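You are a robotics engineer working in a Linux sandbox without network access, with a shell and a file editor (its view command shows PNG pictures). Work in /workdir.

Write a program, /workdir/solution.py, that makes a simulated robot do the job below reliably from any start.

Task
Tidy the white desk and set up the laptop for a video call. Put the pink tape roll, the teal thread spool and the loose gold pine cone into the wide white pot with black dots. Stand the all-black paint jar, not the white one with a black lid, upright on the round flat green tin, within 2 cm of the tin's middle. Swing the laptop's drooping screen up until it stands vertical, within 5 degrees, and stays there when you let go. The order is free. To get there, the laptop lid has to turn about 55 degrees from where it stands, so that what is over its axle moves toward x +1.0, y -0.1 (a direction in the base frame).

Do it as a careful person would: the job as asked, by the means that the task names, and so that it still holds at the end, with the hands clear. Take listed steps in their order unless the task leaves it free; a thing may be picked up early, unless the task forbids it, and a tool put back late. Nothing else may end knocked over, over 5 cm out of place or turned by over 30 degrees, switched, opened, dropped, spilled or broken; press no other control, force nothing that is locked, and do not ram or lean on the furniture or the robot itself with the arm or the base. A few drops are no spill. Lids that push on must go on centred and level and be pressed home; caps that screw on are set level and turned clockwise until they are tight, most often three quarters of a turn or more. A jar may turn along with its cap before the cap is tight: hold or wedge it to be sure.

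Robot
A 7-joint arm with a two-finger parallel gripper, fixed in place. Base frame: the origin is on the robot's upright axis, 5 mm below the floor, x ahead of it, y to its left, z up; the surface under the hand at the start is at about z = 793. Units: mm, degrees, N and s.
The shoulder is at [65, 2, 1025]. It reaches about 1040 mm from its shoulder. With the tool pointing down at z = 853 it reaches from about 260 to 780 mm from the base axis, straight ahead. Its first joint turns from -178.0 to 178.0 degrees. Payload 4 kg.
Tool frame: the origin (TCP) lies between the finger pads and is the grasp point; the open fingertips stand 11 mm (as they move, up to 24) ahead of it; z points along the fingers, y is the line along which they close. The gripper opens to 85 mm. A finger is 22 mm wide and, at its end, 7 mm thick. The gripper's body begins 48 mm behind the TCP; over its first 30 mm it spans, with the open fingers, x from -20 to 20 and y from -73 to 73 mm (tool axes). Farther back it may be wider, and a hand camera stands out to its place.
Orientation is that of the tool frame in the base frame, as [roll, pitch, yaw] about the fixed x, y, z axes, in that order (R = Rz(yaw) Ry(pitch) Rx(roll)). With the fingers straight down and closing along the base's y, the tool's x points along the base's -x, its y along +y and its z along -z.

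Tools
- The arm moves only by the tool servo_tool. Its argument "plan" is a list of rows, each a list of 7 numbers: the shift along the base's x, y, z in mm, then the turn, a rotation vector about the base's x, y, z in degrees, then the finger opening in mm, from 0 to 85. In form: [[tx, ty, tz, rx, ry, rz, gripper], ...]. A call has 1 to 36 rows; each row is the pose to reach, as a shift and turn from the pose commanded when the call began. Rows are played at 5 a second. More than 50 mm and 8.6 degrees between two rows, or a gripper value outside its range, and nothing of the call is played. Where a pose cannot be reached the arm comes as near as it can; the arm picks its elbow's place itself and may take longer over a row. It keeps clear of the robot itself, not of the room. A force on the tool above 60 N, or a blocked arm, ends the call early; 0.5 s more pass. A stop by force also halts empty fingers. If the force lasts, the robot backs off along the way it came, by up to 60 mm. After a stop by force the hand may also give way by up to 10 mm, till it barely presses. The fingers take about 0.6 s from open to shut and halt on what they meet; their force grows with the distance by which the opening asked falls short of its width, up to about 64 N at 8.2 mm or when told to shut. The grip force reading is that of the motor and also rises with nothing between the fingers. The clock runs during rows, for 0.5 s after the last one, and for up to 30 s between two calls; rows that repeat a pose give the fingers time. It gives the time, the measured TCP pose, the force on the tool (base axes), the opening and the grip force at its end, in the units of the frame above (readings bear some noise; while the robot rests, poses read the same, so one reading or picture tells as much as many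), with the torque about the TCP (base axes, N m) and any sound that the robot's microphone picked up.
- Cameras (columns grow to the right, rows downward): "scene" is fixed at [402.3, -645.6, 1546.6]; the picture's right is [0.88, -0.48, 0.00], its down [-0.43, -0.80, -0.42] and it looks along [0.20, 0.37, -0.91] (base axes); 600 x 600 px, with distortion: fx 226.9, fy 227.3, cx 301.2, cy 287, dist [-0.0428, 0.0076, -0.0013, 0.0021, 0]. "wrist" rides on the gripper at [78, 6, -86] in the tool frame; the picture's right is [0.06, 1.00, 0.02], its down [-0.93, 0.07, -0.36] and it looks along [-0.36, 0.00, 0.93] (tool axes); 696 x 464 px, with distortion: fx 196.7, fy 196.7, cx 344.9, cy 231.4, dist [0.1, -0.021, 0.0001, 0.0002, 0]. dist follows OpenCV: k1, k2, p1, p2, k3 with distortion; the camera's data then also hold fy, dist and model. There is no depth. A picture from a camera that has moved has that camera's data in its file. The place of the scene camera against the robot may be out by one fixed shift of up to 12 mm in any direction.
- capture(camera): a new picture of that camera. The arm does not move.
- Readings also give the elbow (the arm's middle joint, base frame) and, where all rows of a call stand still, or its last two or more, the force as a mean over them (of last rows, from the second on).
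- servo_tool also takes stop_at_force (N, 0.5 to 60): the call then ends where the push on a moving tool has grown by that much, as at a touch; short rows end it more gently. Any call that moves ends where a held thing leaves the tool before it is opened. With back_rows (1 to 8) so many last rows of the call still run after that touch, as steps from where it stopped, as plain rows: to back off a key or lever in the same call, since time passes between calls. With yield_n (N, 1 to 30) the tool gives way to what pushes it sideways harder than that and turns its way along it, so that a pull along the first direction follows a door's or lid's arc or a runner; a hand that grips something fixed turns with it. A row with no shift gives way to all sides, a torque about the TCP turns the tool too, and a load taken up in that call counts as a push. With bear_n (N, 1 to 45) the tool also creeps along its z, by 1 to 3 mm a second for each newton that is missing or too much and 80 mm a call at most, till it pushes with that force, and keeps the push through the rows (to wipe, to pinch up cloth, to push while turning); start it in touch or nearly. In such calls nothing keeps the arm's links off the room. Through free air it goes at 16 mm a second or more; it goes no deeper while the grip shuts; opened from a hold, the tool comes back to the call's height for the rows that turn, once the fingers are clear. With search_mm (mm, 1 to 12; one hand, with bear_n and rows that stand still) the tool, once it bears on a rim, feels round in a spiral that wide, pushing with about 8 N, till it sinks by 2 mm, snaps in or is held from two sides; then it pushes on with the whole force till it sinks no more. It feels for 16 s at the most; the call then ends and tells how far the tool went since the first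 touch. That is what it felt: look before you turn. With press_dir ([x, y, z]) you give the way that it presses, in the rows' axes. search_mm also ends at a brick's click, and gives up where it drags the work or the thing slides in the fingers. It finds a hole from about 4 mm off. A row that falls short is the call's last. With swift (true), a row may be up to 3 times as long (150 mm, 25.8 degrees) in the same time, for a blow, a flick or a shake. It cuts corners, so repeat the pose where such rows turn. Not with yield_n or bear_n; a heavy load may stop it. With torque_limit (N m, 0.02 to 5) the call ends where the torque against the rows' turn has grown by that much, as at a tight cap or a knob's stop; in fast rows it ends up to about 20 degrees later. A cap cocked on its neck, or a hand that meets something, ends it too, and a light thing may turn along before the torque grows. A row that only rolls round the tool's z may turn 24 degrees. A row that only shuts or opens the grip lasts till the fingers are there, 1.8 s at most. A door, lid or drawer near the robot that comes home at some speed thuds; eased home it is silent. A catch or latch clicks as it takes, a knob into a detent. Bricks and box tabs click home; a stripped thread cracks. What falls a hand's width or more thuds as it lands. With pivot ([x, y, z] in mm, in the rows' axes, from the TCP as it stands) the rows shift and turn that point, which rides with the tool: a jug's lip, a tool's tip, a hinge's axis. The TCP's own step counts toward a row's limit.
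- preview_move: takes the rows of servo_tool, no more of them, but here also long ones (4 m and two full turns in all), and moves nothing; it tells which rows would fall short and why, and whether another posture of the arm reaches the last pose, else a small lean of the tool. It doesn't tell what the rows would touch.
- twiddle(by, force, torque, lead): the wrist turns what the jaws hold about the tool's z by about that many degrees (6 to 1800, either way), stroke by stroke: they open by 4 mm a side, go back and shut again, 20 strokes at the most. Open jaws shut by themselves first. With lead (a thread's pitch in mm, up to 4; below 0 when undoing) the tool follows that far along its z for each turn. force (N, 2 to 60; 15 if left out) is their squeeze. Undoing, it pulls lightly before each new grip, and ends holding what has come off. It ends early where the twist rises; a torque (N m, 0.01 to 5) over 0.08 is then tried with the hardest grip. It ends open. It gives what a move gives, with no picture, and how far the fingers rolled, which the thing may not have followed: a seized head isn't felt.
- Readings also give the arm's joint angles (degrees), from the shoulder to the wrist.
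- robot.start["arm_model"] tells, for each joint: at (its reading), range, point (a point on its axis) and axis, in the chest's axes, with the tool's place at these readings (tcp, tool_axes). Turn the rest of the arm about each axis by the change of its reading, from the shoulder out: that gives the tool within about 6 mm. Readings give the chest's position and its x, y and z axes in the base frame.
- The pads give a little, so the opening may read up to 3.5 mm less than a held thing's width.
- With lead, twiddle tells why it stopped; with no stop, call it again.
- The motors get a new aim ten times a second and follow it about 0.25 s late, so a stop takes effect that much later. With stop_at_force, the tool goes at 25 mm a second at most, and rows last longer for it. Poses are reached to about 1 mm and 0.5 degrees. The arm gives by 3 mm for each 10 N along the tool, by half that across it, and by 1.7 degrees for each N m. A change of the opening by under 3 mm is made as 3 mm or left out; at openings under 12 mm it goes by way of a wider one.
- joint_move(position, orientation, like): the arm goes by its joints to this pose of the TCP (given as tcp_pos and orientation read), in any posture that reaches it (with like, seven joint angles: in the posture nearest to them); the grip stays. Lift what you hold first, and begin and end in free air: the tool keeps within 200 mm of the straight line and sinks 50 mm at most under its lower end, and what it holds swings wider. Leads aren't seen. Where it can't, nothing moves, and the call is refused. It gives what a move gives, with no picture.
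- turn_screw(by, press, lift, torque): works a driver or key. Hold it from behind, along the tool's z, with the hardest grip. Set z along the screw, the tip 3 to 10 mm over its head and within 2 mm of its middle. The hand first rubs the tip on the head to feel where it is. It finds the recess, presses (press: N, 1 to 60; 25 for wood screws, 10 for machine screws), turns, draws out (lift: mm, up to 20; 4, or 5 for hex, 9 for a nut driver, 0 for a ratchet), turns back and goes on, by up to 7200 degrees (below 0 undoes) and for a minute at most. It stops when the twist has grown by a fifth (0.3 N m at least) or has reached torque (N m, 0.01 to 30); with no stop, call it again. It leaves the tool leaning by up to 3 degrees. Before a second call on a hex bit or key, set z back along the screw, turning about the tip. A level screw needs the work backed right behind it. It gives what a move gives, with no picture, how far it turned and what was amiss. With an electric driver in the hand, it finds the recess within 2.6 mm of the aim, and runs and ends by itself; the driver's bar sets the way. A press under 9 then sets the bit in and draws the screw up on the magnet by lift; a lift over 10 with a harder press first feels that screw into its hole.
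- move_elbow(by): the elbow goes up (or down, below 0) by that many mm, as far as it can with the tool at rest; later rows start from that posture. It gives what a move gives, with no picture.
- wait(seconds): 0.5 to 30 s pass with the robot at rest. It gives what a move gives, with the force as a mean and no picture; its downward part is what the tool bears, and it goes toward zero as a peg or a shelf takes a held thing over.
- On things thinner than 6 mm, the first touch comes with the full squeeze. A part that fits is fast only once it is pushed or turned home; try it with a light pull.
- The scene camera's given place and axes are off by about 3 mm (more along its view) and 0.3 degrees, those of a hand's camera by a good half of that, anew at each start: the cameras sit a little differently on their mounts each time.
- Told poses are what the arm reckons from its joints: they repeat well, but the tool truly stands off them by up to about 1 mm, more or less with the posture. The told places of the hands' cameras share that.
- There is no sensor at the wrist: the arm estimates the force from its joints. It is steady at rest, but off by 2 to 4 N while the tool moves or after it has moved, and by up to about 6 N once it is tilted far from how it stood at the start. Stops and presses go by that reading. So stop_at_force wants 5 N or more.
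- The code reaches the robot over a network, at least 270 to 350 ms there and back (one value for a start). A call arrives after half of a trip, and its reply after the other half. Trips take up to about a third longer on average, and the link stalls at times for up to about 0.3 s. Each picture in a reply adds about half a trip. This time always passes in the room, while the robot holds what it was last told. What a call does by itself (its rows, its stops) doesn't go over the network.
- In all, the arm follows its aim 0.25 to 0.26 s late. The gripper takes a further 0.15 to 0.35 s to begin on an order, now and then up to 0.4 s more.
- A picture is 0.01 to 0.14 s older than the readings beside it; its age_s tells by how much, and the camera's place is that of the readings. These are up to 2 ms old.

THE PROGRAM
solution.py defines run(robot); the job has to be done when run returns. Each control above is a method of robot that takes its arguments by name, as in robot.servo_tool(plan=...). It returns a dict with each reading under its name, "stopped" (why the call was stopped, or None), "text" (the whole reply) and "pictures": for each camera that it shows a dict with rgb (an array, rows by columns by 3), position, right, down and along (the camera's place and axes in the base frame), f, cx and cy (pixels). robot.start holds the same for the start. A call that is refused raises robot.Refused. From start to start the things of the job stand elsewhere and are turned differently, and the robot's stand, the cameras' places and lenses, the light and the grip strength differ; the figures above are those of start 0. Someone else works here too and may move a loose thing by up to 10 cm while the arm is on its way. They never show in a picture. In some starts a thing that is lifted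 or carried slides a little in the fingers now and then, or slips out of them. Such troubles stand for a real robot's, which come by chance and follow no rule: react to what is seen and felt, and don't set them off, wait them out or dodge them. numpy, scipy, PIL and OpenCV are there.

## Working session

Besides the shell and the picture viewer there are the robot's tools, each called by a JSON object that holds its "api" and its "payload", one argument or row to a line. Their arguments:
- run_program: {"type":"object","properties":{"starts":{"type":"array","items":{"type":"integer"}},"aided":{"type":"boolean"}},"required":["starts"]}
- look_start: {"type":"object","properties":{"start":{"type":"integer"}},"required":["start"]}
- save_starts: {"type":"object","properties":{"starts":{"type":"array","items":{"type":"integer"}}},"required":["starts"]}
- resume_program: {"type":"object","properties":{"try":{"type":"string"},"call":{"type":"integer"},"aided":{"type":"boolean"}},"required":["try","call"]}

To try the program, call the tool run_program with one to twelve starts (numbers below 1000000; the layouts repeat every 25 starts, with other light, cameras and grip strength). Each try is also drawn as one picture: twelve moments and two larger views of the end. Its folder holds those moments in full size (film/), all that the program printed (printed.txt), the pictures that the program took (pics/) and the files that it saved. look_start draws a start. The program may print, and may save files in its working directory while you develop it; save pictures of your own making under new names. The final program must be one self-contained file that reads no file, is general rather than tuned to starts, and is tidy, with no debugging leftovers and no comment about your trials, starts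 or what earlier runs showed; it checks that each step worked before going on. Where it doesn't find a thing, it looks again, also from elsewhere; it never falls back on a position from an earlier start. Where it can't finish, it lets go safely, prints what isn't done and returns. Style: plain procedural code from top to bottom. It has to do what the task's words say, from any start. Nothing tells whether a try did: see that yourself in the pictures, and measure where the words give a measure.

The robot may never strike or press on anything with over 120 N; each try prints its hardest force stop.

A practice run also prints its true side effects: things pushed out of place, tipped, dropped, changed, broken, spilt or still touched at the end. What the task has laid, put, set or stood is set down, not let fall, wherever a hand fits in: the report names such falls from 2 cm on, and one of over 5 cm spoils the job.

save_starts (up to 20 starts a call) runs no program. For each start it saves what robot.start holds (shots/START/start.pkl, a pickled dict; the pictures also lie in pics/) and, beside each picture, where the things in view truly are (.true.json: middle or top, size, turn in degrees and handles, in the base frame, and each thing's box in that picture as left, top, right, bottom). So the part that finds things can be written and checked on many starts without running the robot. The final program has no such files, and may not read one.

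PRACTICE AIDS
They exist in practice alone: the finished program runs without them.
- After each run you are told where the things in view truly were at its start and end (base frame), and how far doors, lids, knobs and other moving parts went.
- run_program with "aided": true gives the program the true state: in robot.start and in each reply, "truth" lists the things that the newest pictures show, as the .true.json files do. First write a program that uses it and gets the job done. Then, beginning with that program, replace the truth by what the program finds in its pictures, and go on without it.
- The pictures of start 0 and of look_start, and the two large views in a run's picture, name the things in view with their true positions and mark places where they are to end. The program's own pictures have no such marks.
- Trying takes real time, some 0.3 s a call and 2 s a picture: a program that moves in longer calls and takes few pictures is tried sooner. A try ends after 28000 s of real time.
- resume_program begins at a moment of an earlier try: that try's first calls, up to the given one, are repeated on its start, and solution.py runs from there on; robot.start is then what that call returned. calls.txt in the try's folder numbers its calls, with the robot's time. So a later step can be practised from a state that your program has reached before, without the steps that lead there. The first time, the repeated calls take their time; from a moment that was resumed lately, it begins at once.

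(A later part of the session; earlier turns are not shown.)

```bash
cd /workdir && cat src/30_pictures.py src/40_laptop.py src/50_things.py src/60_looking.py
```

```text
# ---------------------------------------------------------------- pictures

def ramp(value, none, full):
    return np.clip((value - none) / (full - none), 0, 1)


def tints(view):
    """How much each pixel looks like each kind of thing, with the desk taken as white."""
    white = np.median(view["colour"][view["shade"] * view["free"] > 0.75], axis=0)
    red, green, blue = np.moveaxis(view["colour"] / white + 0.04, 2, 0)
    reddish, yellowish, light = np.log(red / green), np.log(green / blue), (red + green + blue) / 3
    chroma = np.hypot(reddish, yellowish)
    teal = ramp(reddish, -0.15, -0.35) * ramp(np.abs(yellowish), 0.23, 0.15)
    brass = ramp(np.abs(yellowish - 0.24), 0.19, 0.13) * ramp(np.abs(reddish - 0.07), 0.16, 0.1)
    black = ramp(light + np.maximum(yellowish, -0.06), 0.46, 0.32) * ramp(chroma, 0.3, 0.2)
    ground = cv2.morphologyEx(light, cv2.MORPH_CLOSE, cv2.getStructuringElement(cv2.MORPH_ELLIPSE, (13, 13)))
    _, labels, blobs, _ = cv2.connectedComponentsWithStats(np.uint8((light < 0.75 * ground) | (light < 0.35)))
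    dots = (blobs[:, 2:4].max(axis=1) < 25)[labels] & (ground > 0.5) & (chroma < 0.15)
    return {"tape": ramp(reddish, 0.12, 0.28) * ramp(yellowish, -0.03, -0.12),
            "spool": teal,
            "cone": ramp(yellowish, 0.28, 0.5) * ramp(reddish, 0.03, 0.15),
            "jar": black,
            "white jar": black,
            "tin": np.maximum(brass * ramp(light, 0.28, 0.38), teal),
            "pot": cv2.dilate(np.float32(dots), np.ones((7, 7))),
            "desk": ramp(light, 0.45, 0.6) * ramp(chroma, 0.16, 0.1)}


def prepare(picture, tcp=None, tool=None, boxes=()):
    """A picture with its shades, its tints and a mask of what the boxes (in the tool frame) leave free."""
    view = dict(picture, cx=picture["cx"] - 0.5, cy=picture["cy"] - 0.5)
    view["eye"] = np.array(picture["position"], float)
    view["axes"] = np.array([picture["right"], picture["down"], picture["along"]], float)
    view["colour"] = cv2.GaussianBlur(np.float32(picture["rgb"]), (0, 0), 0.7)
    grey = view["colour"].mean(axis=2)
    matrix = np.array([[view["f"], 0, view["cx"]], [0, view["fy"], view["cy"]], [0, 0, 1]])
    pixels = lattice(range(grey.shape[0]), range(grey.shape[1]))[:, None, ::-1].copy()
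    flat = cv2.undistortPoints(pixels, matrix, np.array(view["dist"], float)).reshape(*grey.shape, 2)
    view["widest"] = norm(flat).max()
    view["free"] = np.pad(np.ones_like(grey[4:, 4:]), 2)
    for box in boxes:
        rays = np.dstack([flat, np.ones(grey.shape)]) @ (view["axes"] @ tool)
        low, high = ((end - (view["eye"] - tcp) @ tool) / (rays + 1e-9) for end in np.array(box))
        view["free"] *= np.minimum(low, high).max(axis=2) > np.maximum(low, high).min(axis=2)
    bright = np.float32(np.percentile(grey[view["free"] > 0], 93) + 1)
    view["shade"], view["colour"] = grey / bright, view["colour"] / bright
    view["tints"] = tints(view)
    return view


def project(view, points):
    """Pixels of points in the base frame; far outside the picture for those behind the lens."""
    local = (points - view["eye"]) @ view["axes"].T
    depth = np.maximum(local[..., 2], 1e-3)
    x, y = local[..., 0] / depth, local[..., 1] / depth
    k1, k2, p1, p2, k3 = view["dist"]
    r2 = x * x + y * y
    gain = 1 + r2 * (k1 + r2 * (k2 + r2 * k3))
    u = view["f"] * (x * gain + 2 * p1 * x * y + p2 * (r2 + 2 * x * x)) + view["cx"]
    v = view["fy"] * (y * gain + 2 * p2 * x * y + p1 * (r2 + 2 * y * y)) + view["cy"]
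    return np.where((r2 < view["widest"] ** 2)[..., None], np.stack([u, v], axis=-1), UNSEEN)


def sample(image, pixels):
    """The image's values at these pixels, zero outside it."""
    flat = np.float32(pixels).reshape(-1, 2)
    sheet = np.pad(flat, ((0, -len(flat) % 1000), (0, 0))).reshape(-1, 1000, 2)
    values = cv2.remap(image, sheet, None, cv2.INTER_LINEAR)
    return values.reshape(-1, *image.shape[2:])[:len(flat)].reshape(pixels.shape[:-1] + image.shape[2:])


def find_edges(view, image, points, tangents, outward, reach):
    """Looks across an outline for the place where the image rises outward (or changes, if in colour).

    Gives the pixels found, the outline's normals and a weight for each point."""
    pixels = project(view, points)
    along = unit(project(view, points + tangents) - pixels)
    normals = along[:, ::-1] * [1, -1]
    normals *= np.sign(np.sum(normals * (project(view, points + outward) - pixels), axis=1))[:, None]
    steps = np.arange(-reach - 1.5, reach + 1.6, 0.5)
    lines = pixels[:, None] + steps[:, None] * normals[:, None]
    profile = sample(image, lines)
    slope = profile[:, 4:] - profile[:, :-4]
    slope = norm(slope) if slope.ndim == 3 else slope
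    before, here, after, steps = slope[:, :-2], slope[:, 1:-1], slope[:, 2:], steps[3:-3]
    merit = np.where((here >= before) & (here > after), np.sqrt(np.maximum(here, 0)), 0)
    best = np.arange(len(points)), np.argmax(merit / (1 + (steps / reach) ** 2), axis=1)
    bend = np.minimum(before[best] + after[best] - 2 * here[best], -1e-6)
    offsets = steps[best[1]] + np.clip(0.25 * (before[best] - after[best]) / bend, -0.5, 0.5)
    weights = np.clip(merit[best] ** 2 / 0.08 - 0.15, 0, 1) * (sample(view["free"], lines).min(axis=1) > 0.5)
    return pixels + offsets[:, None] * normals, normals, weights


def fit_outline(views, layer, outline, guess, slack, reaches):
    """Fits the numbers of a model to the edges in a layer of the views.

    outline(numbers, eye) gives points, tangents, outward directions and which of them show.
    slack is how far each number is thought to be from the guess. Gives the numbers and the
    share of the visible outline that lies on an edge."""
    guess, slack = np.array(guess, float), np.array(slack, float)
    shift = np.zeros(len(guess))
    for reach in reaches:
        found, weights, visible = [], [], 0
        for view in views:
            points, tangents, outward, shows = outline(guess + shift * slack, view["eye"])
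            pixels, normals, weight = find_edges(view, view[layer], points, tangents, outward, reach)
            found.append((view, pixels, normals))
            weights = np.append(weights, weight * shows)
            visible += np.sum(shows * sample(view["free"], project(view, points)))
        misses = np.array([
            np.concatenate([np.sum((project(view, outline(guess + trial * slack, view["eye"])[0]) - pixels)
                                   * normals, axis=1) for view, pixels, normals in found])
            for trial in np.vstack([shift, shift + 1e-3 * np.eye(len(guess))])])
        slopes, step = (misses[1:] - misses[0]).T / 1e-3, np.zeros(len(guess))
        for _ in range(6):
            left = misses[0] + slopes @ step
            trust = 0.3 * weights / (1 + (left / max(0.35 * reach, 0.9)) ** 2) ** 2
            step = -np.linalg.solve(slopes.T * trust @ slopes + np.eye(len(guess)),
                                    slopes.T * trust @ misses[0] + shift)
        shift += step
    return guess + shift * slack, np.sum((weights > 0.2) & (np.abs(left) < 1.3)) / max(visible, 10)


# ---------------------------------------------------------------- finding the laptop

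def laptop_from(numbers):
    """The laptop: the middle of its hinge, its yaw, its scale and the angle of its lid."""
    return {"numbers": np.array(numbers), "hinge": np.array(numbers[:3]), "yaw": numbers[3],
            "axes": axes(numbers[3]), "scale": numbers[4], "angle": numbers[5]}


def plate_outline(eye, angle, scale, plate):
    """The outline, in laptop axes, of a plate that stands out from the hinge at this angle.

    The sides come in the order: far from the hinge, left, right, at the hinge."""
    near, far, half_width, under, over = np.multiply(plate, scale)
    frame = np.array([[-cos(angle), 0, sin(angle)], [0, 1, 0], [sin(angle), 0, cos(angle)]])
    outward = np.repeat([[1.0, 0, 0], [0, 1, 0], [0, -1, 0], [-1, 0, 0]], 24, axis=0)
    tangents = np.cross(UP, outward)
    points = (outward + np.tile(np.linspace(-0.92, 0.92, 24), 4)[:, None] * tangents)
    points = points * [(far - near) / 2, half_width, 0] + [(near + far) / 2, 0, (under + over) / 2]
    to_eye = frame @ eye - points
    points[:, 2] -= (over - under) / 2 * np.tanh(np.sum(to_eye * outward, axis=1) / 10) * np.tanh(to_eye[:, 2] / 10)
    return points @ frame, tangents @ frame, outward @ frame, frame


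def laptop_outline(numbers, eye):
    """The outlines of base, lid and lit screen, without the parts where base and lid overlap."""
    laptop = laptop_from(numbers)
    scale, eye = laptop["scale"], laptop["axes"] @ (eye - laptop["hinge"])
    base = plate_outline(eye, 0, scale, BASE)
    lid = plate_outline(eye, laptop["angle"], scale, LID)
    screen = plate_outline(eye, laptop["angle"], scale, SCREEN)
    shows = []
    for points, frame in ((base[0], lid[3]), (lid[0], base[3])):
        start, rays = frame @ eye, (points - eye) @ frame.T
        travel = -start[2] / (rays[:, 2] + 1e-9)
        hit = (start + rays * travel[:, None]) / scale
        shows.append((travel < 0) | (hit[:, 0] < -10) | (hit[:, 0] > LID[1] + 12) | (np.abs(hit[:, 1]) > LID[2] + 6))
    behind = (lid[3] @ eye)[2]
    shows[0][72:] = False
    shows[1][72:] = behind > 100
    shows.append((behind < -80) & (np.arange(96) >= 24))
    points, tangents = (np.vstack([base[k], lid[k], screen[k]]) @ laptop["axes"] for k in (0, 1))
    outward = np.vstack([base[2], lid[2], -screen[2]]) @ laptop["axes"]
    return points + laptop["hinge"], tangents, outward, np.concatenate(shows)


def spot_laptop(views):
    """Rough guesses of the laptop: wherever two dark plates of its size stand out from their surroundings."""
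    inside = lattice([30, 140, 255], [-175, -60, 60, 175])
    beside = lattice([30, 140, 255], [-245, 245])
    ahead = lattice([325], [-175, -60, 60, 175])
    base, lid = np.array([[-1, 0, 0], [0, 1, 0]]), np.array([[-cos(DROOP), 0, sin(DROOP)], [0, 1, 0]])
    dark = np.vstack([inside @ base, inside @ lid])
    light = np.vstack([beside @ base, beside @ lid, ahead @ base, (ahead + [40, 0]) @ base, (ahead - [365, 0]) @ base])
    probes, guesses, scores = np.vstack([dark, light]), [], []
    for yaw, scale in lattice(range(-72, 73, 6), np.arange(0.86, 1.1, 0.055)):
        hinges = lattice(range(400, 1001, 22), range(-700, 701, 22), [(DESK_HEIGHT + HINGE_HEIGHT) * scale])
        score = 0
        for view in views:
            pixels = project(view, hinges[:, None] + scale * probes @ axes(yaw))
            votes = np.clip((sample(view["shade"], pixels) - 0.47) / 0.12, -1, 1) * sample(view["free"], pixels)
            score = score + votes[:, len(dark):].mean(axis=1) - votes[:, :len(dark)].mean(axis=1)
        guesses.append([*hinges[np.argmax(score)], yaw, scale, DROOP])
        scores.append(score.max())
    return [guesses[k] for k in np.argsort(scores)[::-1][:8]]


def fit_laptop(views, guesses, slack, reaches=(12, 8, 5, 3, 2)):
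    """The best fit from these guesses, and the share of its outline that was seen."""
    fits = [fit_outline(views, "shade", laptop_outline, guess, slack, reaches) for guess in guesses]
    numbers, seen = max(fits, key=lambda fit: fit[1])
    return laptop_from(numbers), seen


# ---------------------------------------------------------------- finding the other things

def size(job, kind):
    """The height and radius of a thing that stands upright."""
    return SHAPES[kind][-1][1] * job["scale"], max(tier[2] for tier in SHAPES[kind]) * job["scale"]


def upright(thing):
    return thing["axis"][2] > 0.5


def on_desk(job, points):
    """Points in the base frame; given in desk axes from under the hinge, x and y at nominal size."""
    home = job["home"]
    return np.multiply(points, [job["scale"], job["scale"], 1]) @ home["axes"] + [*home["hinge"][:2], job["desk"]]


def pass_cylinder(starts, rays, axis, bottom, top):
    """How far from an axis the rays are where they enter, where they come nearest and where they leave.

    Only the stretch between two heights along the axis counts."""
    height, climb = starts @ axis, rays @ axis + 1e-9
    first, last = np.sort([(bottom - height) / climb, (top - height) / climb], axis=0)
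    square, mixed = dot(rays, rays) - climb ** 2, dot(rays, starts) - climb * height
    nearest = np.clip(-mixed / (square + 1e-6), first, last)
    return [np.sqrt(np.abs(dot(starts, starts) - height ** 2 + travel * (2 * mixed + travel * square)))
            for travel in (first, nearest, last)]


def likeness(job, views, kind, middles, axis, probes):
    """How well a thing at each of these places matches its tint in the views; 1 at best."""
    height, width = size(job, kind)
    border = 4 + width / 4
    marks = np.linspace(-1, 1, probes) * (np.hypot(height / 2, width) + border)
    pattern, blur = lattice(marks, marks), (marks[1] - marks[0]) / 2
    found, expected = 0, 0.01 * len(pattern)
    for view in views:
        sight = (middles - view["eye"])[:, None]
        across = unit(np.cross(sight, view["axes"][1]))
        rays = sight + pattern[:, :1] * across + pattern[:, 1:] * np.cross(unit(sight), across)
        nearest = pass_cylinder(-sight, rays, axis, -height / 2 - border, height / 2 + border)[1]
        around, tinted = ramp(nearest - width - border, blur, -blur), 0
        for bottom, top, radius in np.multiply(SHAPES[kind], job["scale"]):
            first, nearest, last = pass_cylinder(-sight, rays, axis, bottom - height / 2, top - height / 2)
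            tinted = np.maximum(tinted, ramp(nearest - radius, blur, -blur))
        if kind == "tape":
            tinted *= ramp(np.maximum(first, last) - TAPE_HOLE * job["scale"], -blur, blur)
        elif kind in ("spool", "pot"):
            tinted *= ramp(first - radius, -blur, blur)
        pixels = project(view, view["eye"] + rays)
        free = sample(view["free"], pixels)
        if kind == "tin":
            free *= 1 - sample(view["tints"]["jar"], pixels)
        found = found + dot(free * sample(view["tints"][kind], pixels), 2 * tinted - around)
        expected = expected + dot(0.85 * free + 0.15, tinted)
    return found / expected


def resting_places(job, kind, points):
    """The points, put on what lies under them (desk, laptop or tin), without those where a thing can't be."""
    laptop, things = job["laptop"], job["things"]
    local = (points - laptop["hinge"]) @ laptop["axes"].T / job["scale"]
    beside = np.maximum(np.abs(local[:, 0] + BASE[1] / 2) - BASE[1] / 2, np.abs(local[:, 1]) - BASE[2])
    heights = np.where(beside < 0, laptop["hinge"][2] + BASE[4], job["desk"])
    possible = (beside > 25) | (kind in SMALL_THINGS)
    if kind != "tin" and "tin" in things:
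        beside = norm((points - things["tin"]["middle"])[:, :2]) - size(job, "tin")[1]
        heights[beside < 0] += size(job, "tin")[0]
        possible &= np.abs(beside) > 12
    return np.column_stack([points[:, :2], heights])[possible]


def spot(job, views, kind, points):
    """The best match for a thing that stands or lies at one of these points: its middle, axis and score."""
    height, radius = size(job, kind)
    places = resting_places(job, kind, points)
    best, poses = {"score": 0}, [(UP, height / 2, 1)]
    if kind != "pot":
        hints = [sample(cv2.blur(view["tints"][kind], (31, 31)) * view["free"], project(view, places + UP * height / 2))
                 for view in views]
        places = places[np.sum(np.array(hints) > 0.01, axis=0) >= min(len(views), 2)]
    if kind in CARRIED_THINGS:
        poses += [(level(yaw), radius, 0.9) for yaw in range(0, 360 if kind == "jar" else 180, 20)]
    for axis, rise, odds in poses if len(places) else ():
        middles = places + UP * rise
        scores = likeness(job, views, kind, middles, axis, 9)
        for step in (3, 1):
            middles = middles[np.argmax(scores)] + step * lattice(range(-2, 3), range(-2, 3), [0])
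            scores = odds * likeness(job, views, kind, middles, axis, 35)
        if scores.max() > best["score"]:
            best = {"middle": middles[np.argmax(scores)], "axis": axis, "score": scores.max()}
    return best

# ---------------------------------------------------------------- looking

def look(job):
    """A new view from the wrist, with the hand and what it holds masked out."""
    half, tips = job["reply"]["finger_gap"] / 2, fingertips(job["reply"]["finger_gap"])
    boxes = [[(-23, -78, -90), (23, 78, -44)]]
    for side in (-1, 1):
        boxes.append([(-14, side * (half - 3), -44), (14, side * (half + 14), tips + 3)])
        boxes.append([(-22, side * (half - 3), -60), (22, side * (half + 36), tips - 40)])
    if job["held"]:
        reach = size(job, job["held"]["kind"])[1] + 4
        boxes.append([(-reach, -reach, -40), (reach, reach, job["held"]["hang"] + 4)])
    return prepare(job["robot"].capture(camera="wrist")["pictures"]["wrist"], job["tcp"], job["tool"], boxes)


def look_from(job, eye, target):
    sight = target - eye
    tool = hand(heading_of(sight), atan2(norm(sight[:2]), -sight[2]) - job["squint"])
    job["gap"] = OPEN
    travel(job, eye - tool @ job["camera"], tool)
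    return look(job)


def look_over(job, names):
    return [look_from(job, *on_desk(job, np.add(VIEWPOINTS[name], job["aside"]))) for name in names]


def take_as_home(job, laptop):
    """Notes where the laptop first stood; that gives the desk's axes and height and the scale of things."""
    job["home"] = job["laptop"] = laptop
    job["scale"], job["desk"] = laptop["scale"], laptop["hinge"][2] - HINGE_HEIGHT * laptop["scale"]


def find_laptop(job):
    """Looks for the laptop from high above, then measures it from all the viewpoints."""
    views = [prepare(job["robot"].start["pictures"]["scene"]), look(job)]
    for heading in (0, 35, -35):
        eye, target = SHOULDER + 320 * level(heading) + 375 * UP, SHOULDER + 580 * level(heading) - 175 * UP
        take_posture(job, eye - hand(heading, 30) @ job["camera"], hand(heading, 30))
        views.append(look_from(job, eye, target))
        laptop, seen = fit_laptop(views[1:], spot_laptop([views[0], views[-1]]), [30, 30, 30, 8, 0.05, 5])
        if seen > 0.4:
            take_as_home(job, laptop)
            laptop, seen = fit_laptop(views[-1:] + look_over(job, VIEWPOINTS), [laptop["numbers"]],
                                      [30, 30, 30, 8, 0.05, 10], (20, 16, 12, 8, 5, 3, 2))
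            if seen > 0.55:
                take_as_home(job, laptop)
                return
    raise RuntimeError("the laptop wasn't found")


def measure_laptop(job, views):
    """Takes the laptop's place, and then the exact angle of its lid; gives whether it could."""
    last = job["laptop"]
    guesses = [[*(last["hinge"] + slide * last["axes"][0]), last["yaw"], last["scale"], angle]
               for slide, angle in lattice(range(-32, 33, 16), np.arange(last["angle"] - 7, 101, 7))]
    laptop, _ = fit_laptop(views, guesses, [25, 15, 1, 4, 0.003, 8])
    guesses = [[*laptop["numbers"][:5], angle] for angle in np.arange(26, 104, 1.5)]
    laptop, seen = fit_laptop(views, guesses, [8, 8, 1, 2, 0.003, 2], (3, 2))
    if seen > 0.5:
        job["laptop"] = laptop
    return seen > 0.5


def find(job, kind, *searches):
    """Notes where a thing is, or forgets it if none of the searches (views and points) shows it."""
    job["things"].pop(kind, None)
    thing = max((spot(job, views, kind, points) for views, points in searches), key=lambda match: match["score"])
    if thing["score"] > LEAST_LIKENESS[kind] * (1.3 if kind in job["potted"] else 1):
        job["things"][kind] = thing
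    return kind in job["things"]


def fit_rings(job, views, kind):
    """Finds the exact place of an upright thing from its round edges; gives the share of them that was seen."""
    heights, radii = np.repeat(RINGS[kind], 48, axis=0).T[:, :, None] * job["scale"]
    outward = level(7.5 * np.arange(len(radii)))

    def outline(numbers, _eye):
        points = numbers[:3] + numbers[3] * radii * outward + (heights - size(job, kind)[0] / 2) * UP
        return points, np.cross(UP, outward), outward, np.ones(len(points))

    thing = job["things"][kind]
    fits = [fit_outline(views, "colour", outline, [*(thing["middle"] + shift), 1], [8, 8, 1, 0.01], (8, 5, 3, 2))
            for shift in lattice([-6, 0, 6], [-6, 0, 6], [0])]
    numbers, seen = max(fits, key=lambda fit: fit[1])
    if seen > LEAST_RING_SHARE[kind]:
        job["things"][kind] = dict(thing, middle=numbers[:3])
    return seen


def search_strips(job, kind, strips):
    """Looks for a thing on these strips of the desk, in the views of the last survey."""
    searches = [([job["views"][name] for name in names],
                 on_desk(job, lattice(range(-470, 0, 10), range(first, last, 10), [0])))
                for first, last, names in map(STRIPS.get, strips)]
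    if find(job, kind, *searches) and kind in RINGS and upright(job["things"][kind]):
        fit_rings(job, searches[0][0], kind)


def mask_pot(job):
    """Masks the pot out of the views, so that what lies in it isn't taken for a thing on the desk."""
    rings = np.vstack([radius * level(np.arange(0, 360, 15)) + height * UP for height, radius in RINGS["pot"]])
    for view in job["views"].values():
        pixels = project(view, at_level(job["things"]["pot"]["middle"], job["desk"]) + rings * job["scale"])
        pixels = np.int32(pixels[pixels[:, 0] > UNSEEN])
        if len(pixels):
            cv2.fillConvexPoly(view["free"], cv2.convexHull(pixels), 0)


def apart(job, first, second):
    """The level distance between two things; infinite if one of them wasn't found."""
    things = job["things"]
    return norm((things[first]["middle"] - things[second]["middle"])[:2]) if {first, second} <= set(things) else np.inf


def look_into_pot(job, kinds):
    """Notes which of these things are seen to lie in the pot."""
    pot = job["things"]["pot"]["middle"]
    look_over(job, ["far right"])
    view = look_from(job, pot + 300 * UP - 30 * level(bearing(pot)), pot)
    spots = lattice(range(-70, 71, 2), range(-70, 71, 2), [0])
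    pixels = project(view, pot + job["scale"] * spots[norm(spots) < POT_FLOOR_RADIUS])
    job["potted"] |= {kind for kind in kinds if sample(view["tints"][kind], pixels).mean() > 0.012}
    look_over(job, ["far right"])


def survey(job):
    """Looks over the whole desk and finds everything anew; looks into the pot for what is missing."""
    job["views"] = dict(zip(VIEWPOINTS, look_over(job, VIEWPOINTS)))
    measure_laptop(job, [job["views"]["high right"], job["views"]["high left"]])
    search_strips(job, "pot", ["right"])
    if "pot" in job["things"]:
        mask_pot(job)
    for kind in ("tin", "jar", "white jar") + SMALL_THINGS:
        search_strips(job, kind, STRIPS if kind in SMALL_THINGS else ["left"])
    job["potted"] -= set(job["things"])
    missing = set(SMALL_THINGS) - set(job["things"]) - job["potted"]
    if missing and "pot" in job["things"]:
        look_into_pot(job, missing)


def look_closely(job, kind):
    """Checks from close by that a thing is still where it was seen, and takes its exact place."""
    views, before = [look(job)], job["things"][kind]
    if kind in RINGS and upright(before):
        found = fit_rings(job, views, kind) > LEAST_RING_SHARE[kind]
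    else:
        found = find(job, kind, (views, before["middle"] + lattice(range(-20, 21, 5), range(-20, 21, 5), [0])))
    if not found or norm((job["things"][kind]["middle"] - before["middle"])[:2]) > 18:
        raise RuntimeError(f"the {kind} is no longer where it was seen")
```

```bash
cd /workdir && cat src/80_handling.py src/90_main.py dbg.py build.sh ed.py
```

```text
# ---------------------------------------------------------------- choosing the hand's pose

def hand_points(job, gap):
    """Points on the outside of fingers, wrist and camera, in the tool frame."""
    tips = fingertips(gap)
    x, side, z = lattice([-1, 0, 1], [-1, 1], np.arange(tips, -95, -4)).T
    width = np.interp(z, [-95, -72, tips - 55, tips - 37, tips],
                      [45, 64 + gap / 9, gap / 2 + 33, gap / 2 + 15, gap / 2 + 7])
    fingers = np.column_stack([x * np.where(z > tips - 37, 11, 14), side * width, z])
    angle, z = lattice(range(0, 360, 20), range(-80, -200, -20)).T
    camera = job["camera"] + lattice([-16, 3, 22], [-16, 0, 16], [4, -32])
    return np.vstack([fingers, 42 * level(angle) + z[:, None] * UP, camera])


def clearance(job, points, without):
    """The least distance from these points to the laptop and the known things."""
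    laptop, length, half_width = job["laptop"], BASE[1] * job["scale"], BASE[2] * job["scale"]
    local = (points - laptop["hinge"]) @ laptop["axes"].T
    distances = []
    for angle, under in ((0, HINGE_HEIGHT), (laptop["angle"], 5)):
        turned = local @ turn([0, 1, 0], angle)
        distances.append(norm(turned - np.clip(turned, [-length, -half_width, -under], [0, half_width, 0])))
    for kind, thing in job["things"].items():
        if kind not in without:
            height, radius = size(job, kind)
            along = (points - thing["middle"]) @ thing["axis"]
            across = norm(points - thing["middle"] - along[:, None] * thing["axis"])
            distances.append(np.maximum(across - radius - 2, np.abs(along) - height / 2))
    return np.min(distances)


def clutter(job, points):
    """The share of these points through which no view sees the bare desk."""
    bare = [sample(view["tints"]["desk"], project(view, points)) for view in job["views"].values()]
    return 1 - np.max(bare, axis=0).mean()


def choose_hand(job, point, gap, choices, without):
    """Of these headings and tilts, the one that is clearest of things and of the crowded back of the desk.

    Gives its cost and its tool axes."""
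    best, body = (np.inf, None), hand_points(job, gap)
    for heading, tilt in choices:
        tool = hand(heading, tilt)
        points = point + body @ tool.T
        room = clearance(job, points, without)
        if room > -6 and reachable(point, tool):
            cost = (max(0, 22 - room) ** 2 / 4
                    + 40 * clutter(job, points[body[:, 2] > -30])
                    + 0.2 * max(0, np.max((points - on_desk(job, [-230, 0, 0])) @ job["home"]["axes"][0]))
                    + 0.03 * abs(wrap(heading - bearing(point))) + min(abs(tilt), 15))
            best = min(best, (cost, tool), key=lambda choice: choice[0])
    return best


def plan_grasp(job, kind):
    """How to take a thing. Its hang is the height of the TCP over its foot, its level that in the base frame.

    A jar that lies is taken aslant, so that a quarter turn of the hand stands it up."""
    thing, (height, radius) = job["things"][kind], size(job, kind)
    along = heading_of(thing["axis"])
    if upright(thing):
        ground, choices = thing["middle"][2] - height / 2, lattice(range(0, 360, 10), [0, 15])
        tips = {"tape": 3, "spool": height - 26, "cone": 10, "jar": height - 50}[kind]
    elif kind == "jar":
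        ground, tips = thing["middle"][2] - radius, radius - 16
        choices = [(along + 180, 45), (along + 180, 60), (along, -30), (along, -40)]
    else:
        ground, tips = thing["middle"][2] - radius, max(radius - 13, 3)
        choices = lattice([along, along + 180], [0, 15, 30])
    hang, gap = tips + fingertips(2 * radius), min(2 * radius + (24 if kind == "cone" else 20), OPEN)
    cost, tool = choose_hand(job, at_level(thing["middle"], ground + hang), gap, choices, [kind])
    return {"kind": kind, "cost": cost, "tool": tool, "level": ground + hang, "hang": hang, "gap": gap}


def plan_pot(job, blocked):
    """How to bring the held thing lowest into the pot, away from the blocked spots.

    Gives the tool axes, and the TCP's place from the pot's middle."""
    scale, pot = job["scale"], job["things"]["pot"]["middle"]
    rim, radius = size(job, "pot")[0] / 2, size(job, job["held"]["kind"])[1]
    radii = np.array([POT_FLOOR_RADIUS, POT_MOUTH_RADIUS, POT_MOUTH_RADIUS + 8]) * scale
    sole = radius * level(np.arange(0, 360, 30)) + UP * job["held"]["hang"]
    body = np.vstack([sole, hand_points(job, job["reply"]["finger_gap"] + RELEASE)])
    favourite = bearing(pot) + {"tape": -15, "spool": 45, "cone": -45}[job["held"]["kind"]]
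    best = (np.inf, None, None)
    for heading, tilt, ahead in lattice(bearing(pot) + np.arange(-60, 61, 15), range(0, 36, 4), range(-40, 41, 4)):
        tool = hand(heading, tilt)
        points = ahead * level(heading) + body @ tool.T
        wall = np.interp(norm(points[:, :2]) + 4, radii, [POT_FLOOR * scale - rim, rim, rim + 8])
        offset = ahead * level(heading) + UP * np.max(wall - points[:, 2])
        cost = (offset[2] + tool[2, 2] * job["held"]["hang"] + 0.1 * tilt + 0.05 * abs(heading - favourite)
                + sum(max(0, 40 - norm((offset - other)[:2])) for other in blocked))
        if cost < best[0] and reachable(pot + offset, tool) and reachable(pot + offset + 2 * rim * UP, tool):
            best = (cost, tool, offset)
    if best[1] is None:
        raise RuntimeError("the pot is out of reach")
    return best[1:]


# ---------------------------------------------------------------- handling things

def holding(job):
    return job["reply"]["grip_force"] > 8 and job["reply"]["finger_gap"] > job["gap"] + 1


def check_hold(job):
    if not holding(job):
        raise RuntimeError("it isn't in the fingers")


def pick_up(job, kind):
    """Takes a thing from above, after a last look at it from close by."""
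    grasp = plan_grasp(job, kind)
    tool, radius, was_upright = grasp["tool"], size(job, kind)[1], upright(job["things"][kind])
    retreat = tool[:, 2] / tool[2, 2] * max(job["desk"] + 155 - grasp["level"], 75)
    hover = at_level(job["things"][kind]["middle"], grasp["level"]) + retreat
    travel(job, hover + 70 * UP, tool)
    move(job, hover, tool)
    look_closely(job, kind)
    point = at_level(job["things"][kind]["middle"], grasp["level"])
    job["gap"] = grasp["gap"]
    move(job, point + retreat, tool)
    if grasp["hang"] < fingertips(2 * radius) + 6:
        if not 1.5 < feel(job, point - 16 * UP) < 21:
            raise RuntimeError("the fingers didn't find the ground beside it")
        move(job, at_level(point, job["tcp"][2] - fingertips(job["gap"]) + grasp["hang"]), tool, pace=3)
    elif feel(job, point) > 4:
        raise RuntimeError("the fingers met something on their way down")
    for gap in np.arange(2 * radius - 6, radius / 2, -4):
        set_gap(job, gap)
        if job["reply"]["grip_force"] > 32 or job["reply"]["finger_gap"] > gap + 7:
            break
    check_hold(job)
    job["held"] = dict(grasp, point=job["tcp"])
    move(job, job["tcp"] + 30 * unit(retreat if was_upright else UP), pace=15)
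    check_hold(job)


def release(job, wider, height):
    """Opens the fingers by this much and lifts them straight to this height."""
    job["held"] = None
    set_gap(job, job["reply"]["finger_gap"] + wider)
    glide(job, at_level(job["tcp"], max(height, job["tcp"][2])), job["tool"], 15)


def carry_to_pot(job, tool, height):
    """Carries the held thing low over the laptop's base to where the camera sees the pot's rim."""
    laptop = job["laptop"]
    if (job["tcp"] - laptop["hinge"]) @ laptop["axes"][1] > 0:
        tops = [thing["middle"][2] + size(job, kind)[0] / 2 for kind, thing in job["things"].items() if kind != "pot"]
        low = max(laptop["hinge"][2], *tops) + job["held"]["hang"] + 22
        before = max(BASE[1] * job["scale"] - 70, LID[1] * job["scale"] * cos(laptop["angle"]) + 130)
        move(job, at_level(job["tcp"], low), pace=25)
        move(job, at_level(by_lid(laptop, 0, before, 0), low), hand(laptop["yaw"] - 30), pace=30)
    else:
        move(job, at_level(job["tcp"], height), pace=25)
    move(job, at_level(job["things"]["pot"]["middle"] - 75 * level(heading_of(tool[:, 0])), height), tool, pace=30)


def put_in_pot(job, kind):
    """Lowers a thing into the pot as far as the hand fits; tries another spot if it meets something."""
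    pick_up(job, kind)
    height, blocked = job["desk"] + job["held"]["hang"] + size(job, "pot")[0] + 30, []
    carry_to_pot(job, plan_pot(job, blocked)[0], height)
    look_closely(job, "pot")
    pot = job["things"]["pot"]["middle"]
    for _ in range(3):
        tool, offset = plan_pot(job, blocked)
        move(job, at_level(job["tcp"], height), pace=20)
        move(job, at_level(pot + offset, height), tool, pace=20)
        check_hold(job)
        short = feel(job, pot + offset)
        check_hold(job)
        if short < 30:
            break
        blocked.append(offset)
    if job["tcp"][2] > height - 65:
        raise RuntimeError("it didn't go into the pot")
    if short > 2:
        move(job, job["tcp"] + 4 * UP)
    release(job, RELEASE, height + 20)
    set_gap(job, OPEN)
    job["potted"].add(kind)


def stand_jar_on_tin(job):
    jar = job["things"]["jar"]
    pick_up(job, "jar")
    up = jar["axis"] @ job["held"]["tool"]
    rise = UP * (size(job, "tin")[0] / 2 + (job["held"]["hang"] if upright(jar) else size(job, "jar")[0] / 2))
    point = job["things"]["tin"]["middle"] + rise
    tool = choose_hand(job, point, OPEN, lattice(range(0, 360, 10), [atan2(up[0], -up[2])]), ["jar", "tin"])[1]
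    if tool is None:
        raise RuntimeError("the tin is out of reach")
    move(job, at_level(job["tcp"], point[2] + 40), pace=20)
    move(job, at_level(point - 25 * tool[:, 0] - 50 * tool[:, 2], point[2] + 40), tool, pace=20)
    look_closely(job, "tin")
    point = job["things"]["tin"]["middle"] + rise
    move(job, point + 30 * UP, tool, pace=10)
    if feel(job, point - 12 * UP) < 2:
        raise RuntimeError("it found nothing to stand on")
    release(job, 18, point[2] + 110)


def let_go(job):
    """Puts back what the hand still holds and lifts the hand clear."""
    held = job["held"]
    if held and holding(job):
        height = job["desk"] + size(job, "pot")[0] + held["hang"] + 20
        glide(job, at_level(job["tcp"], height), job["tool"], 20)
        glide(job, at_level(held["point"], height), held["tool"], 30)
        feel(job, at_level(job["tcp"], held["point"][2] - 10))
    release(job, RELEASE, job["desk"] + 230)

# ---------------------------------------------------------------- the job

def open_steps(job):
    """The steps that the last survey shows to be undone."""
    steps = [] if job["laptop"] and abs(job["laptop"]["angle"] - 90) < 4.3 else ["screen"]
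    steps += [kind for kind in SMALL_THINGS if kind not in job["potted"]]
    return steps if apart(job, "jar", "tin") < 14 and upright(job["things"]["jar"]) else steps + ["jar"]


def effort(job, step):
    """What speaks against doing this step next; infinite if it can't be done."""
    if job["tries"].count(step) >= (3 if step == "screen" else 6):
        return np.inf
    if step == "screen":
        return -1
    if not {step, "tin" if step == "jar" else "pot"} <= set(job["things"]):
        return np.inf
    return plan_grasp(job, step)["cost"] + 30 * CARRIED_THINGS.index(step) + 20 * job["tries"].count(step)


def next_step(job):
    """The easiest of the open steps, or None if none can be done."""
    least, step = min([(effort(job, step), step) for step in open_steps(job)], default=(np.inf, None))
    return step if least < np.inf else None


def attempt(job, step):
    job["tries"].append(step)
    try:
        if step == "screen":
            raise_screen(job)
        elif step == "jar":
            stand_jar_on_tin(job)
        else:
            put_in_pot(job, step)
    except (RuntimeError, job["robot"].Refused) as trouble:
        print(f"Trouble with the {step}: {trouble}")
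        let_go(job)


def tidy(job):
    """Does step after step, each checked by a survey. When no step is left to try, it looks from elsewhere."""
    asides = list(ASIDES[1:])
    while open_steps(job):
        step = next_step(job)
        if step:
            attempt(job, step)
        elif asides:
            job["aside"] = asides.pop(0)
        else:
            return
        survey(job)


def run(robot):
    job = {"robot": robot, "gap": OPEN, "held": None, "laptop": None, "stiff": False, "aside": ASIDES[0],
           "things": {}, "potted": set(), "tries": []}
    note(job, robot.start)
    camera = robot.start["pictures"]["wrist"]
    job["camera"], along = (camera["position"] - job["tcp"]) @ job["tool"], camera["along"] @ job["tool"]
    job["squint"] = (atan2(along[0], along[2]) + atan2(0.92 * camera["cy"], camera["fy"]) - 33) / 2
    try:
        find_laptop(job)
        tidy(job)
    except (RuntimeError, robot.Refused) as trouble:
        print(f"Gave up: {trouble}")
    steps = open_steps(job)
    print("Not done: " + ", ".join(steps) if steps else "All done.")


# ======== debug layer
import pickle as _pk, sys as _sys, traceback as _tb
np.set_printoptions(suppress=True, precision=1, linewidth=200)
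_D = {"views": [], "T": [], "log": open("log.txt", "w"), "calls": 0}
_N = {'tape':'paper tape roll','spool':'thread spool','cone':'pine cone','jar':'chalk paint pot','white jar':'chalk paint pot','tin':'wax tin','pot':'polka dot pot'}
def _log(*a, show=False):
    print(*a, file=_D["log"], flush=True)
    if show: print(*a)
def _i(v): return np.round(v).astype(int).tolist()
def _true(kind, near):
    L = [t for t in _D["T"] if t["name"] == _N[kind]]
    return min(L[::-1][:6], key=lambda t: norm(np.array(t["centre"]) - near) // 60) if L else None
def _wrap(name, after):
    f = globals()[name]
    def g(*a, **k):
        r = f(*a, **k); after(r, *a, **k); return r
    globals()[name] = g
class _Robot:
    def __init__(s, r): s.r = r; s.start = r.start; s.Refused = r.Refused
    def __getattr__(s, n):
        def call(**k):
            _D["calls"] += 1
            who = "<".join(f.name for f in _tb.extract_stack()[-2::-1] if f.name not in ("g", "play", "<listcomp>", "follow", "glide", "look_from", "look_over", "raise_screen")).split("<run")[0].split("<tidy")[0].split("<attempt")[0]
            try: r = getattr(s.r, n)(**k)
            except s.Refused as e: _D["calls"] -= 1; _log("   REFUSED", n, who, str(e)[:150]); raise
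            T = [t for t in r.get("truth") or [] if isinstance(t, dict)]
            _D["T"] += T; _D["last"] = T
            if "tcp_pos" in r: _log("  ", _D["calls"], n[0], who, "t%.0f" % r["t"], _i(r["tcp_pos"]), _i(r["ft_force"]), r["finger_gap"], r["grip_force"], _i(r["joint angles"]), (r["stopped"] or "")[:70], r.get("sound", ""))
            if r.get("stopped") and "as was asked" not in r["stopped"]: print("STOP", _D["calls"], who, r["stopped"][:70])
            return r
        return call
def _prep(v, picture, tcp=None, tool=None, boxes=()):
    p = dict(picture); p["rgb"] = cv2.imencode(".png", np.ascontiguousarray(p["rgb"]))[1]; v["n"] = len(_D["views"])
    j = _D["job"]; _D["views"].append(dict(picture=p, tcp=tcp, tool=tool, boxes=boxes, truth=_D.get("last"), call=_D["calls"], job=_pk.loads(_pk.dumps({k: x for k, x in j.items() if k not in ("robot", "reply", "views")})), who=[f.name for f in _tb.extract_stack()]))
def _note(r, job, reply): _D["job"] = job
def _lap(r, job, *a):
    L = [t for t in _D["T"] if t["name"] == "laptop lid"]; l = job["laptop"]
    s = "lid %.1f %s" % (l["angle"], _i(laptop_shift(job)[:2]))
    _D.setdefault("lids", []).append(_D.pop("stroke", "") + s[3:])
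    if L: s += " err %.1f %s" % (l["angle"] - L[-1]["now"], _i(l["hinge"] - L[-1]["pivot"]))
    _log(s)
def _err(kind, m):
    t = _true(kind, m); return "" if t is None else "err %s tilt %s" % (_i(m - t["centre"]), t["tilt"])
def _spot(r, job, views, kind, *a, **k):
    _log("spot", kind, [v["n"] for v in views], "%.2f" % r["score"], *((_i(r["middle"]), r["axis"].round(1), _err(kind, r["middle"])) if "middle" in r else ()))
def _rings(r, job, views, kind, *a): _log("rings", kind, [v["n"] for v in views], "%.2f" % r, _i(job["things"][kind]["middle"]), _err(kind, job["things"][kind]["middle"]))
_wrap("prepare", _prep); _wrap("note", _note); _wrap("measure_laptop", _lap); _wrap("take_as_home", _lap); _wrap("spot", _spot); _wrap("fit_rings", _rings)
_wrap("plan_grasp", lambda r, job, kind: _log("grasp", kind, "%.0f" % r["cost"]))
_wrap("plan_pot", lambda r, job, b: _log("pot plan", _i(lean_and_heading(job["things"]["pot"]["middle"], r[0])), _i(r[1])))
for _n, _c in (("push_lid", "p"), ("lever_from_front", "F"), ("lever_from_side", "S"), ("draw_laptop_near", "D")):
    _wrap(_n, lambda r, *a, _c=_c, **k: _D.update(stroke=_c))
_run = run
def run(robot):
    try: _run(_Robot(robot))
    finally:
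        print(";".join(x for x in _D.get("lids", []) if x[0] != " ").replace(", ", ","), _D["job"]["tries"])
        _pk.dump(_D["views"], open("dump.pkl", "wb"))
#!/bin/bash
# build.sh [extra files]: concatenates src and the extras into solution.py
cd /workdir; python - "$@" <<'P'
import glob,sys
s="\n".join(open(f).read() for f in sorted(glob.glob('src/*.py')))+"".join(open(f).read() for f in sys.argv[1:])
open('solution.py','w').write(s); compile(s,'solution.py','exec'); print(s.count("\n"),'lines')
P
def sub(f,a,b):
    f='/workdir/'+f; s=open(f).read(); assert s.count(a)==1,(f,a,s.count(a)); open(f,'w').write(s.replace(a,b))
```

```bash
cd /workdir && grep -v -E "^ +[0-9]+ [sj] (travel|take_posture)" runs/051_start305/log.txt | cut -c1-170 | tail -90; cat runs/051_start305/printed.txt | tail
```

```text
   186 s move<carry_to_pot<put_in_pot t532 [658, -152, 962] [1, 0, 1] 44.8 35.6 [-6, 47, 22, 51, -16, 84, -7]  
   187 s move<carry_to_pot<put_in_pot t536 [540, -552, 1006] [0, -3, 2] 44.8 35.3 [-37, 40, 24, 68, -24, 44, 15]  
rings pot [48] 0.74 [588, -608, 878] 
pot plan [-24, -21, -49] [0, 0, 38]
   189 s move<put_in_pot t538 [540, -552, 1008] [0, -3, 2] 44.8 35.6 [-37, 40, 24, 68, -23, 44, 15]  
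   190 s move<put_in_pot t539 [588, -608, 1006] [2, -3, 2] 44.8 35.5 [-41, 52, 24, 43, -24, 56, 10]  
   191 s feel<put_in_pot t544 [588, -608, 916] [0, -1, 3] 44.8 35.5 [-41, 55, 21, 54, -26, 43, 14]  
   192 s set_gap<release<put_in_pot t545 [588, -609, 917] [0, -1, 3] 52.8 0.1 [-41, 55, 21, 54, -26, 43, 14]  
   193 s release<put_in_pot t548 [588, -609, 1027] [0, 0, 0] 52.8 0.0 [-42, 52, 23, 40, -23, 60, 9]  
   194 s set_gap<put_in_pot t549 [589, -609, 1027] [0, 0, 0] 85.1 0.1 [-42, 52, 23, 40, -23, 60, 9]  
lid 70.9 [30, -2]
spot pot [49, 50] 0.38 [601, -612, 878] [0. 0. 1.] 
rings pot [49, 50] 0.80 [589, -609, 878] 
spot tin [50, 51, 52, 53] 0.37 [598, 320, 836] [0. 0. 1.] 
rings tin [50, 51, 52, 53] 0.80 [597, 316, 835] 
spot jar [50, 51, 52, 53] 0.66 [433, 284, 851] [0. 0. 1.] 
rings jar [50, 51, 52, 53] 0.70 [431, 281, 851] 
spot white jar [50, 51, 52, 53] 0.74 [719, 225, 851] [0. 0. 1.] 
spot tape [50, 51, 52, 53] 0.00
spot tape [50, 51, 53] 0.00
spot tape [49, 50] 0.00
spot spool [50, 51, 52, 53] 0.12 [589, 255, 826] [-0.9  0.3 -0. ] 
spot spool [50, 51, 53] 0.00
spot spool [49, 50] 0.00
spot cone [50, 51, 52, 53] 0.22 [381, -31, 836] [0.5 0.9 0. ] 
spot cone [50, 51, 53] 0.00
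spot cone [49, 50] 0.09 [443, -703, 836] [0.2 1.  0. ] 
grasp jar 2
grasp jar 2
   208 s move<pick_up<stand_jar_on_tin t591 [431, 282, 966] [0, -1, 1] 85.1 0.1 [36, 25, -1, 89, 1, 66, -8]  
rings jar [54] 0.88 [432, 285, 851] 
   210 s move<pick_up<stand_jar_on_tin t593 [431, 286, 966] [1, -3, 1] 85.1 0.1 [36, 26, -1, 89, 0, 66, -8]  
   211 s feel<pick_up<stand_jar_on_tin t598 [432, 285, 858] [0, -3, 1] 85.1 0.0 [37, 34, 0, 98, 0, 49, -7]  
   212 s set_gap<pick_up<stand_jar_on_tin t599 [432, 284, 859] [1, -3, 5] 65.9 38.7 [37, 34, 0, 98, 0, 49, -7]  
   213 s move<pick_up<stand_jar_on_tin t601 [432, 285, 888] [0, 0, -6] 65.9 38.6 [37, 31, 0, 96, 0, 53, -7]  
   214 s move<stand_jar_on_tin t602 [432, 284, 947] [1, -4, -3] 65.9 38.2 [37, 27, 0, 91, 0, 63, -7]  
   215 s move<stand_jar_on_tin t606 [620, 308, 945] [-1, -2, -5] 65.9 38.3 [19, 54, -28, 45, 22, 86, 122]  
rings tin [55] 0.80 [598, 314, 835] 
   217 s move<stand_jar_on_tin t608 [598, 314, 939] [0, -1, -5] 65.9 38.6 [20, 51, -28, 52, 22, 82, 118]  
   218 s feel<stand_jar_on_tin t611 [599, 314, 908] [0, -2, -2] 65.9 38.7 [19, 52, -28, 54, 22, 78, 118] stopped in row 9: the force on the tool changed by as much as was
   219 s set_gap<release<stand_jar_on_tin t612 [598, 314, 909] [0, -2, 2] 84.5 0.1 [19, 52, -28, 55, 22, 77, 118]  
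   220 s release<stand_jar_on_tin t615 [598, 314, 1016] [1, -1, 0] 84.5 0.0 [22, 50, -28, 39, 21, 94, 121]  
lid 70.8 [30, -1]
spot pot [56, 57] 0.43 [585, -602, 878] [0. 0. 1.] 
rings pot [56, 57] 0.79 [588, -609, 878] 
spot tin [57, 58, 59, 60] 0.29 [599, 315, 836] [0. 0. 1.] 
spot jar [57, 58, 59, 60] 0.46 [617, 341, 851] [0. 0. 1.] 
rings jar [57, 58, 59, 60] 0.41 [617, 341, 851] 
spot white jar [57, 58, 59, 60] 0.74 [719, 225, 851] [0. 0. 1.] 
spot tape [57, 58, 59, 60] 0.00
spot tape [57, 58, 60] 0.00
spot tape [56, 57] 0.00
spot spool [57, 58, 59, 60] 0.17 [577, 271, 826] [-0.9  0.3 -0. ] 
spot spool [57, 58, 60] 0.00
spot spool [56, 57] 0.00
spot cone [57, 58, 59, 60] 0.25 [568, 419, 836] [1. 0. 0.] 
spot cone [57, 58, 60] 0.00
spot cone [56, 57] 0.09 [443, -703, 836] [0.2 1.  0. ] 
lid 70.9 [29, -2]
spot pot [61, 62] 0.52 [588, -604, 878] [0. 0. 1.] 
rings pot [61, 62] 0.75 [589, -609, 878] 
spot tin [62, 63, 64, 65] 0.22 [545, -55, 836] [0. 0. 1.] 
spot jar [62, 63, 64, 65] 0.42 [619, 336, 851] [0. 0. 1.] 
rings jar [62, 63, 64, 65] 0.42 [619, 336, 851] 
spot white jar [62, 63, 64, 65] 0.61 [720, 224, 851] [0. 0. 1.] 
spot tape [62, 63, 64, 65] 0.00
spot tape [62, 63, 65] 0.00
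spot tape [61, 62] 0.00
spot spool [62, 63, 64, 65] 0.13 [572, 273, 826] [-0.9  0.3 -0. ] 
spot spool [62, 63, 65] 0.00
spot spool [61, 62] 0.00
spot cone [62, 63, 64, 65] 0.23 [370, 212, 836] [0.2 1.  0. ] 
spot cone [62, 63, 65] 0.00
spot cone [61, 62] 0.07 [442, -622, 836] [-0.2  1.  -0. ] 
lid 70.4 [30, -1]
spot pot [66, 67] 0.38 [585, -605, 878] [0. 0. 1.] 
rings pot [66, 67] 0.79 [589, -609, 878] 
spot tin [67, 68, 69, 70] 0.19 [432, 152, 836] [0. 0. 1.] 
spot jar [67, 68, 69, 70] 0.47 [618, 341, 851] [0. 0. 1.] 
rings jar [67, 68, 69, 70] 0.43 [618, 341, 851] 
spot white jar [67, 68, 69, 70] 0.60 [718, 222, 851] [0. 0. 1.] 
spot tape [67, 68, 69, 70] 0.00
spot tape [67, 68, 70] 0.00
spot tape [66, 67] 0.00
spot spool [67, 68, 69, 70] 0.23 [575, 270, 826] [-0.9  0.3 -0. ] 
spot spool [67, 68, 70] 0.07 [590, -352, 917] [0.9 0.3 0. ] 
spot spool [66, 67] 0.03 [619, -472, 841] [0. 0. 1.] 
spot cone [67, 68, 69, 70] 0.29 [570, 422, 836] [0.9 0.3 0. ] 
spot cone [67, 68, 70] 0.20 [387, -115, 836] [1. 0. 0.] 
spot cone [66, 67] 0.09 [443, -739, 845] [0. 0. 1.] 
Trouble with the screen: a move ended early (out of reach)
Trouble with the screen: a move ended early (out of reach)
Trouble with the screen: a move ended early (out of reach)
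Not done: screen, jar
p 43.1 [1,-1];p 51.6 [2,-1];p 59.6 [4,-1];p 67.2 [7,-1];p 70.8 [29,-1] ['screen', 'screen', 'screen', 'tape', 'spool', 'cone', 'jar']
```

```bash
cd /workdir && cat sv.py lib.py t21.py | head -120; grep -h "spot tin" runs/04[0-9]_*/log.txt runs/05*/log.txt | awk '{print $7}' | sort | uniq -c | head -30
```

```text
# sv.py run tint views... : shows views with a tint
from lib import *
import sys
ims=[]
for a in sys.argv[1:]:
    n,kind,*ks=a.split(':'); D=dump(n)
    for k in ks:
        v=view_of(D[int(k)]); im=np.float32(bgr(v)); im*=220/np.percentile(im,97); im*=(0.6+0.4*v['free'][...,None])
        if kind: t=v['tints'][kind][...,None]*0.55; im=im*(1-t)+t*[0,0,255]
        im=np.uint8(np.clip(im,0,255)); cv2.putText(im,n[-3:]+' '+k,(5,20),0,.6,(0,255,255),2); ims.append(im)
grid(ims,2,'v/a.png')
import glob
for _f in sorted(glob.glob('/workdir/src/*.py')): exec(compile(open(_f).read(),_f,'exec'))
import dev,pickle,time
from dev import grid,bgr
np.set_printoptions(suppress=True,precision=1,linewidth=200)
def load(s,keys=None):
    V=dev.views(s); c=V['start']; st=dev.start(s%25); R0=Rotation.from_euler('xyz',st['orientation'],degrees=True).as_matrix()
    A0=np.array([c['right'],c['down'],c['along']])@R0; e0=np.array([79,0,-83.])
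    out={'truth':V['truth']}
    for k,c in V.items():
        if k=='truth' or (keys and k not in keys and k!='first'): continue
        if k=='scene': out[k]=prepare(c); continue
        R=np.array([c['right'],c['down'],c['along']]).T@A0; out[k]=prepare(c,c['position']-R@e0,R,[[(-22,-80,-90),(22,80,-40)],[(-15,33,-45),(15,64,14)],[(-15,-64,-45),(15,-33,14)]])
    return out
def true_lap(V,k='first'):
    lid=V[k].get('lid') or [t for t in V['truth'] if t['name']=='laptop lid'][0]; lap=[t for t in V['truth'] if t['name']=='laptop'][0]
    return np.array([*lid['pivot'],atan2(-lid['axis'][0],lid['axis'][1]),lap['size'][0]/420,lid['now']])
def draw(view,pts,col=(0,0,255),im=None,z=2):
    if im is None: im=cv2.resize(np.uint8(np.clip(bgr(view)*(200/np.percentile(view['rgb'],95)),0,255)),None,fx=z,fy=z,interpolation=cv2.INTER_CUBIC)
    for u,v in project(view,pts): cv2.circle(im,(int(round(((u+.5)*z-.5)*4)),int(round(((v+.5)*z-.5)*4))),4,col,-1,cv2.LINE_AA,2)
    return im
NAMES={'tape':'paper tape roll','spool':'thread spool','cone':'pine cone','jar':'chalk paint pot','tin':'wax tin','pot':'polka dot pot'}
def true_thing(V,n):
    o=true_lap(V)
    return min([t for t in V['truth'] if t['name']==NAMES[n]],key=lambda t:norm(axes(o[3])@(t['centre']-o[:3])-[-400,400,-70]))
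def dump(name):
    return pickle.load(open(sorted(glob.glob(f'/workdir/runs/*{name}/dump.pkl'))[-1],'rb'))
def raw(d): return dict(d['picture'],rgb=cv2.imdecode(d['picture']['rgb'],1))
def view_of(d): return prepare(raw(d),d['tcp'],d['tool'],d['boxes'])
from lib import *
import json
def gather(s):
    T=[]
    for f in glob.glob('shots/*/**/*.true.json',recursive=True):
        if int(f.split('/')[1])%25==s and int(f.split('/')[1])<25:
            d=json.load(open(f)); T+=[t for t in (d if isinstance(d,list) else d.get('things')) if isinstance(t,dict)]
    for f in sorted(glob.glob('runs/*/dump.pkl')):
        if int(f.split('start')[1].split('/')[0])%25==s and f[5:8] in('025','029','030'):
            T=[t for v in pickle.load(open(f,'rb'))[:8] for t in v['truth'] or []]; break
    return T
for s in range(25):
    T={}
    for t in gather(s): T.setdefault(t['name'],[]).append(t)
    L=T['laptop lid'][0]; yaw=atan2(-L["axis"][0],L["axis"][1]); A=axes(yaw); h=np.array(L['pivot'],float); sc=norm(h-L['centre'])/142.5
    best=0
    for fp in range(40,190,2):
        tips=h+np.array([-fp-31,192*sc+6,-10])@A
        p=90+asin((fp+10)/199)-23.9
        P,R=lever_pose(tips,yaw,p,50,18)
        if norm(P-HAND_LENGTH*R[:,2]-SHOULDER)<715: best=fp
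    front=-267*sc
    sl=sorted({(int((A@(t['centre']-h))[1])//10*10,int(front-max((A@(np.array(c)-h))[0] for c in t['corners']))) for t in T.get('note slip',[])})
    print(s,'sc %.2f yaw %.0f'%(sc,yaw),'f+p',best,sl)
      1 0.19
      1 0.22
      1 0.29
      2 0.35
      1 0.37
      1 0.39
      1 0.44
      1 0.45
      1 0.54
      3 0.57
      2 0.58
      1 0.64
      1 0.76
      1 0.79
      4 0.80
      3 0.81
      1 0.82
      5 0.83
      2 0.84
      3 0.85grep: runs/04[0-9]_*/log.txt: No such file or directory
```

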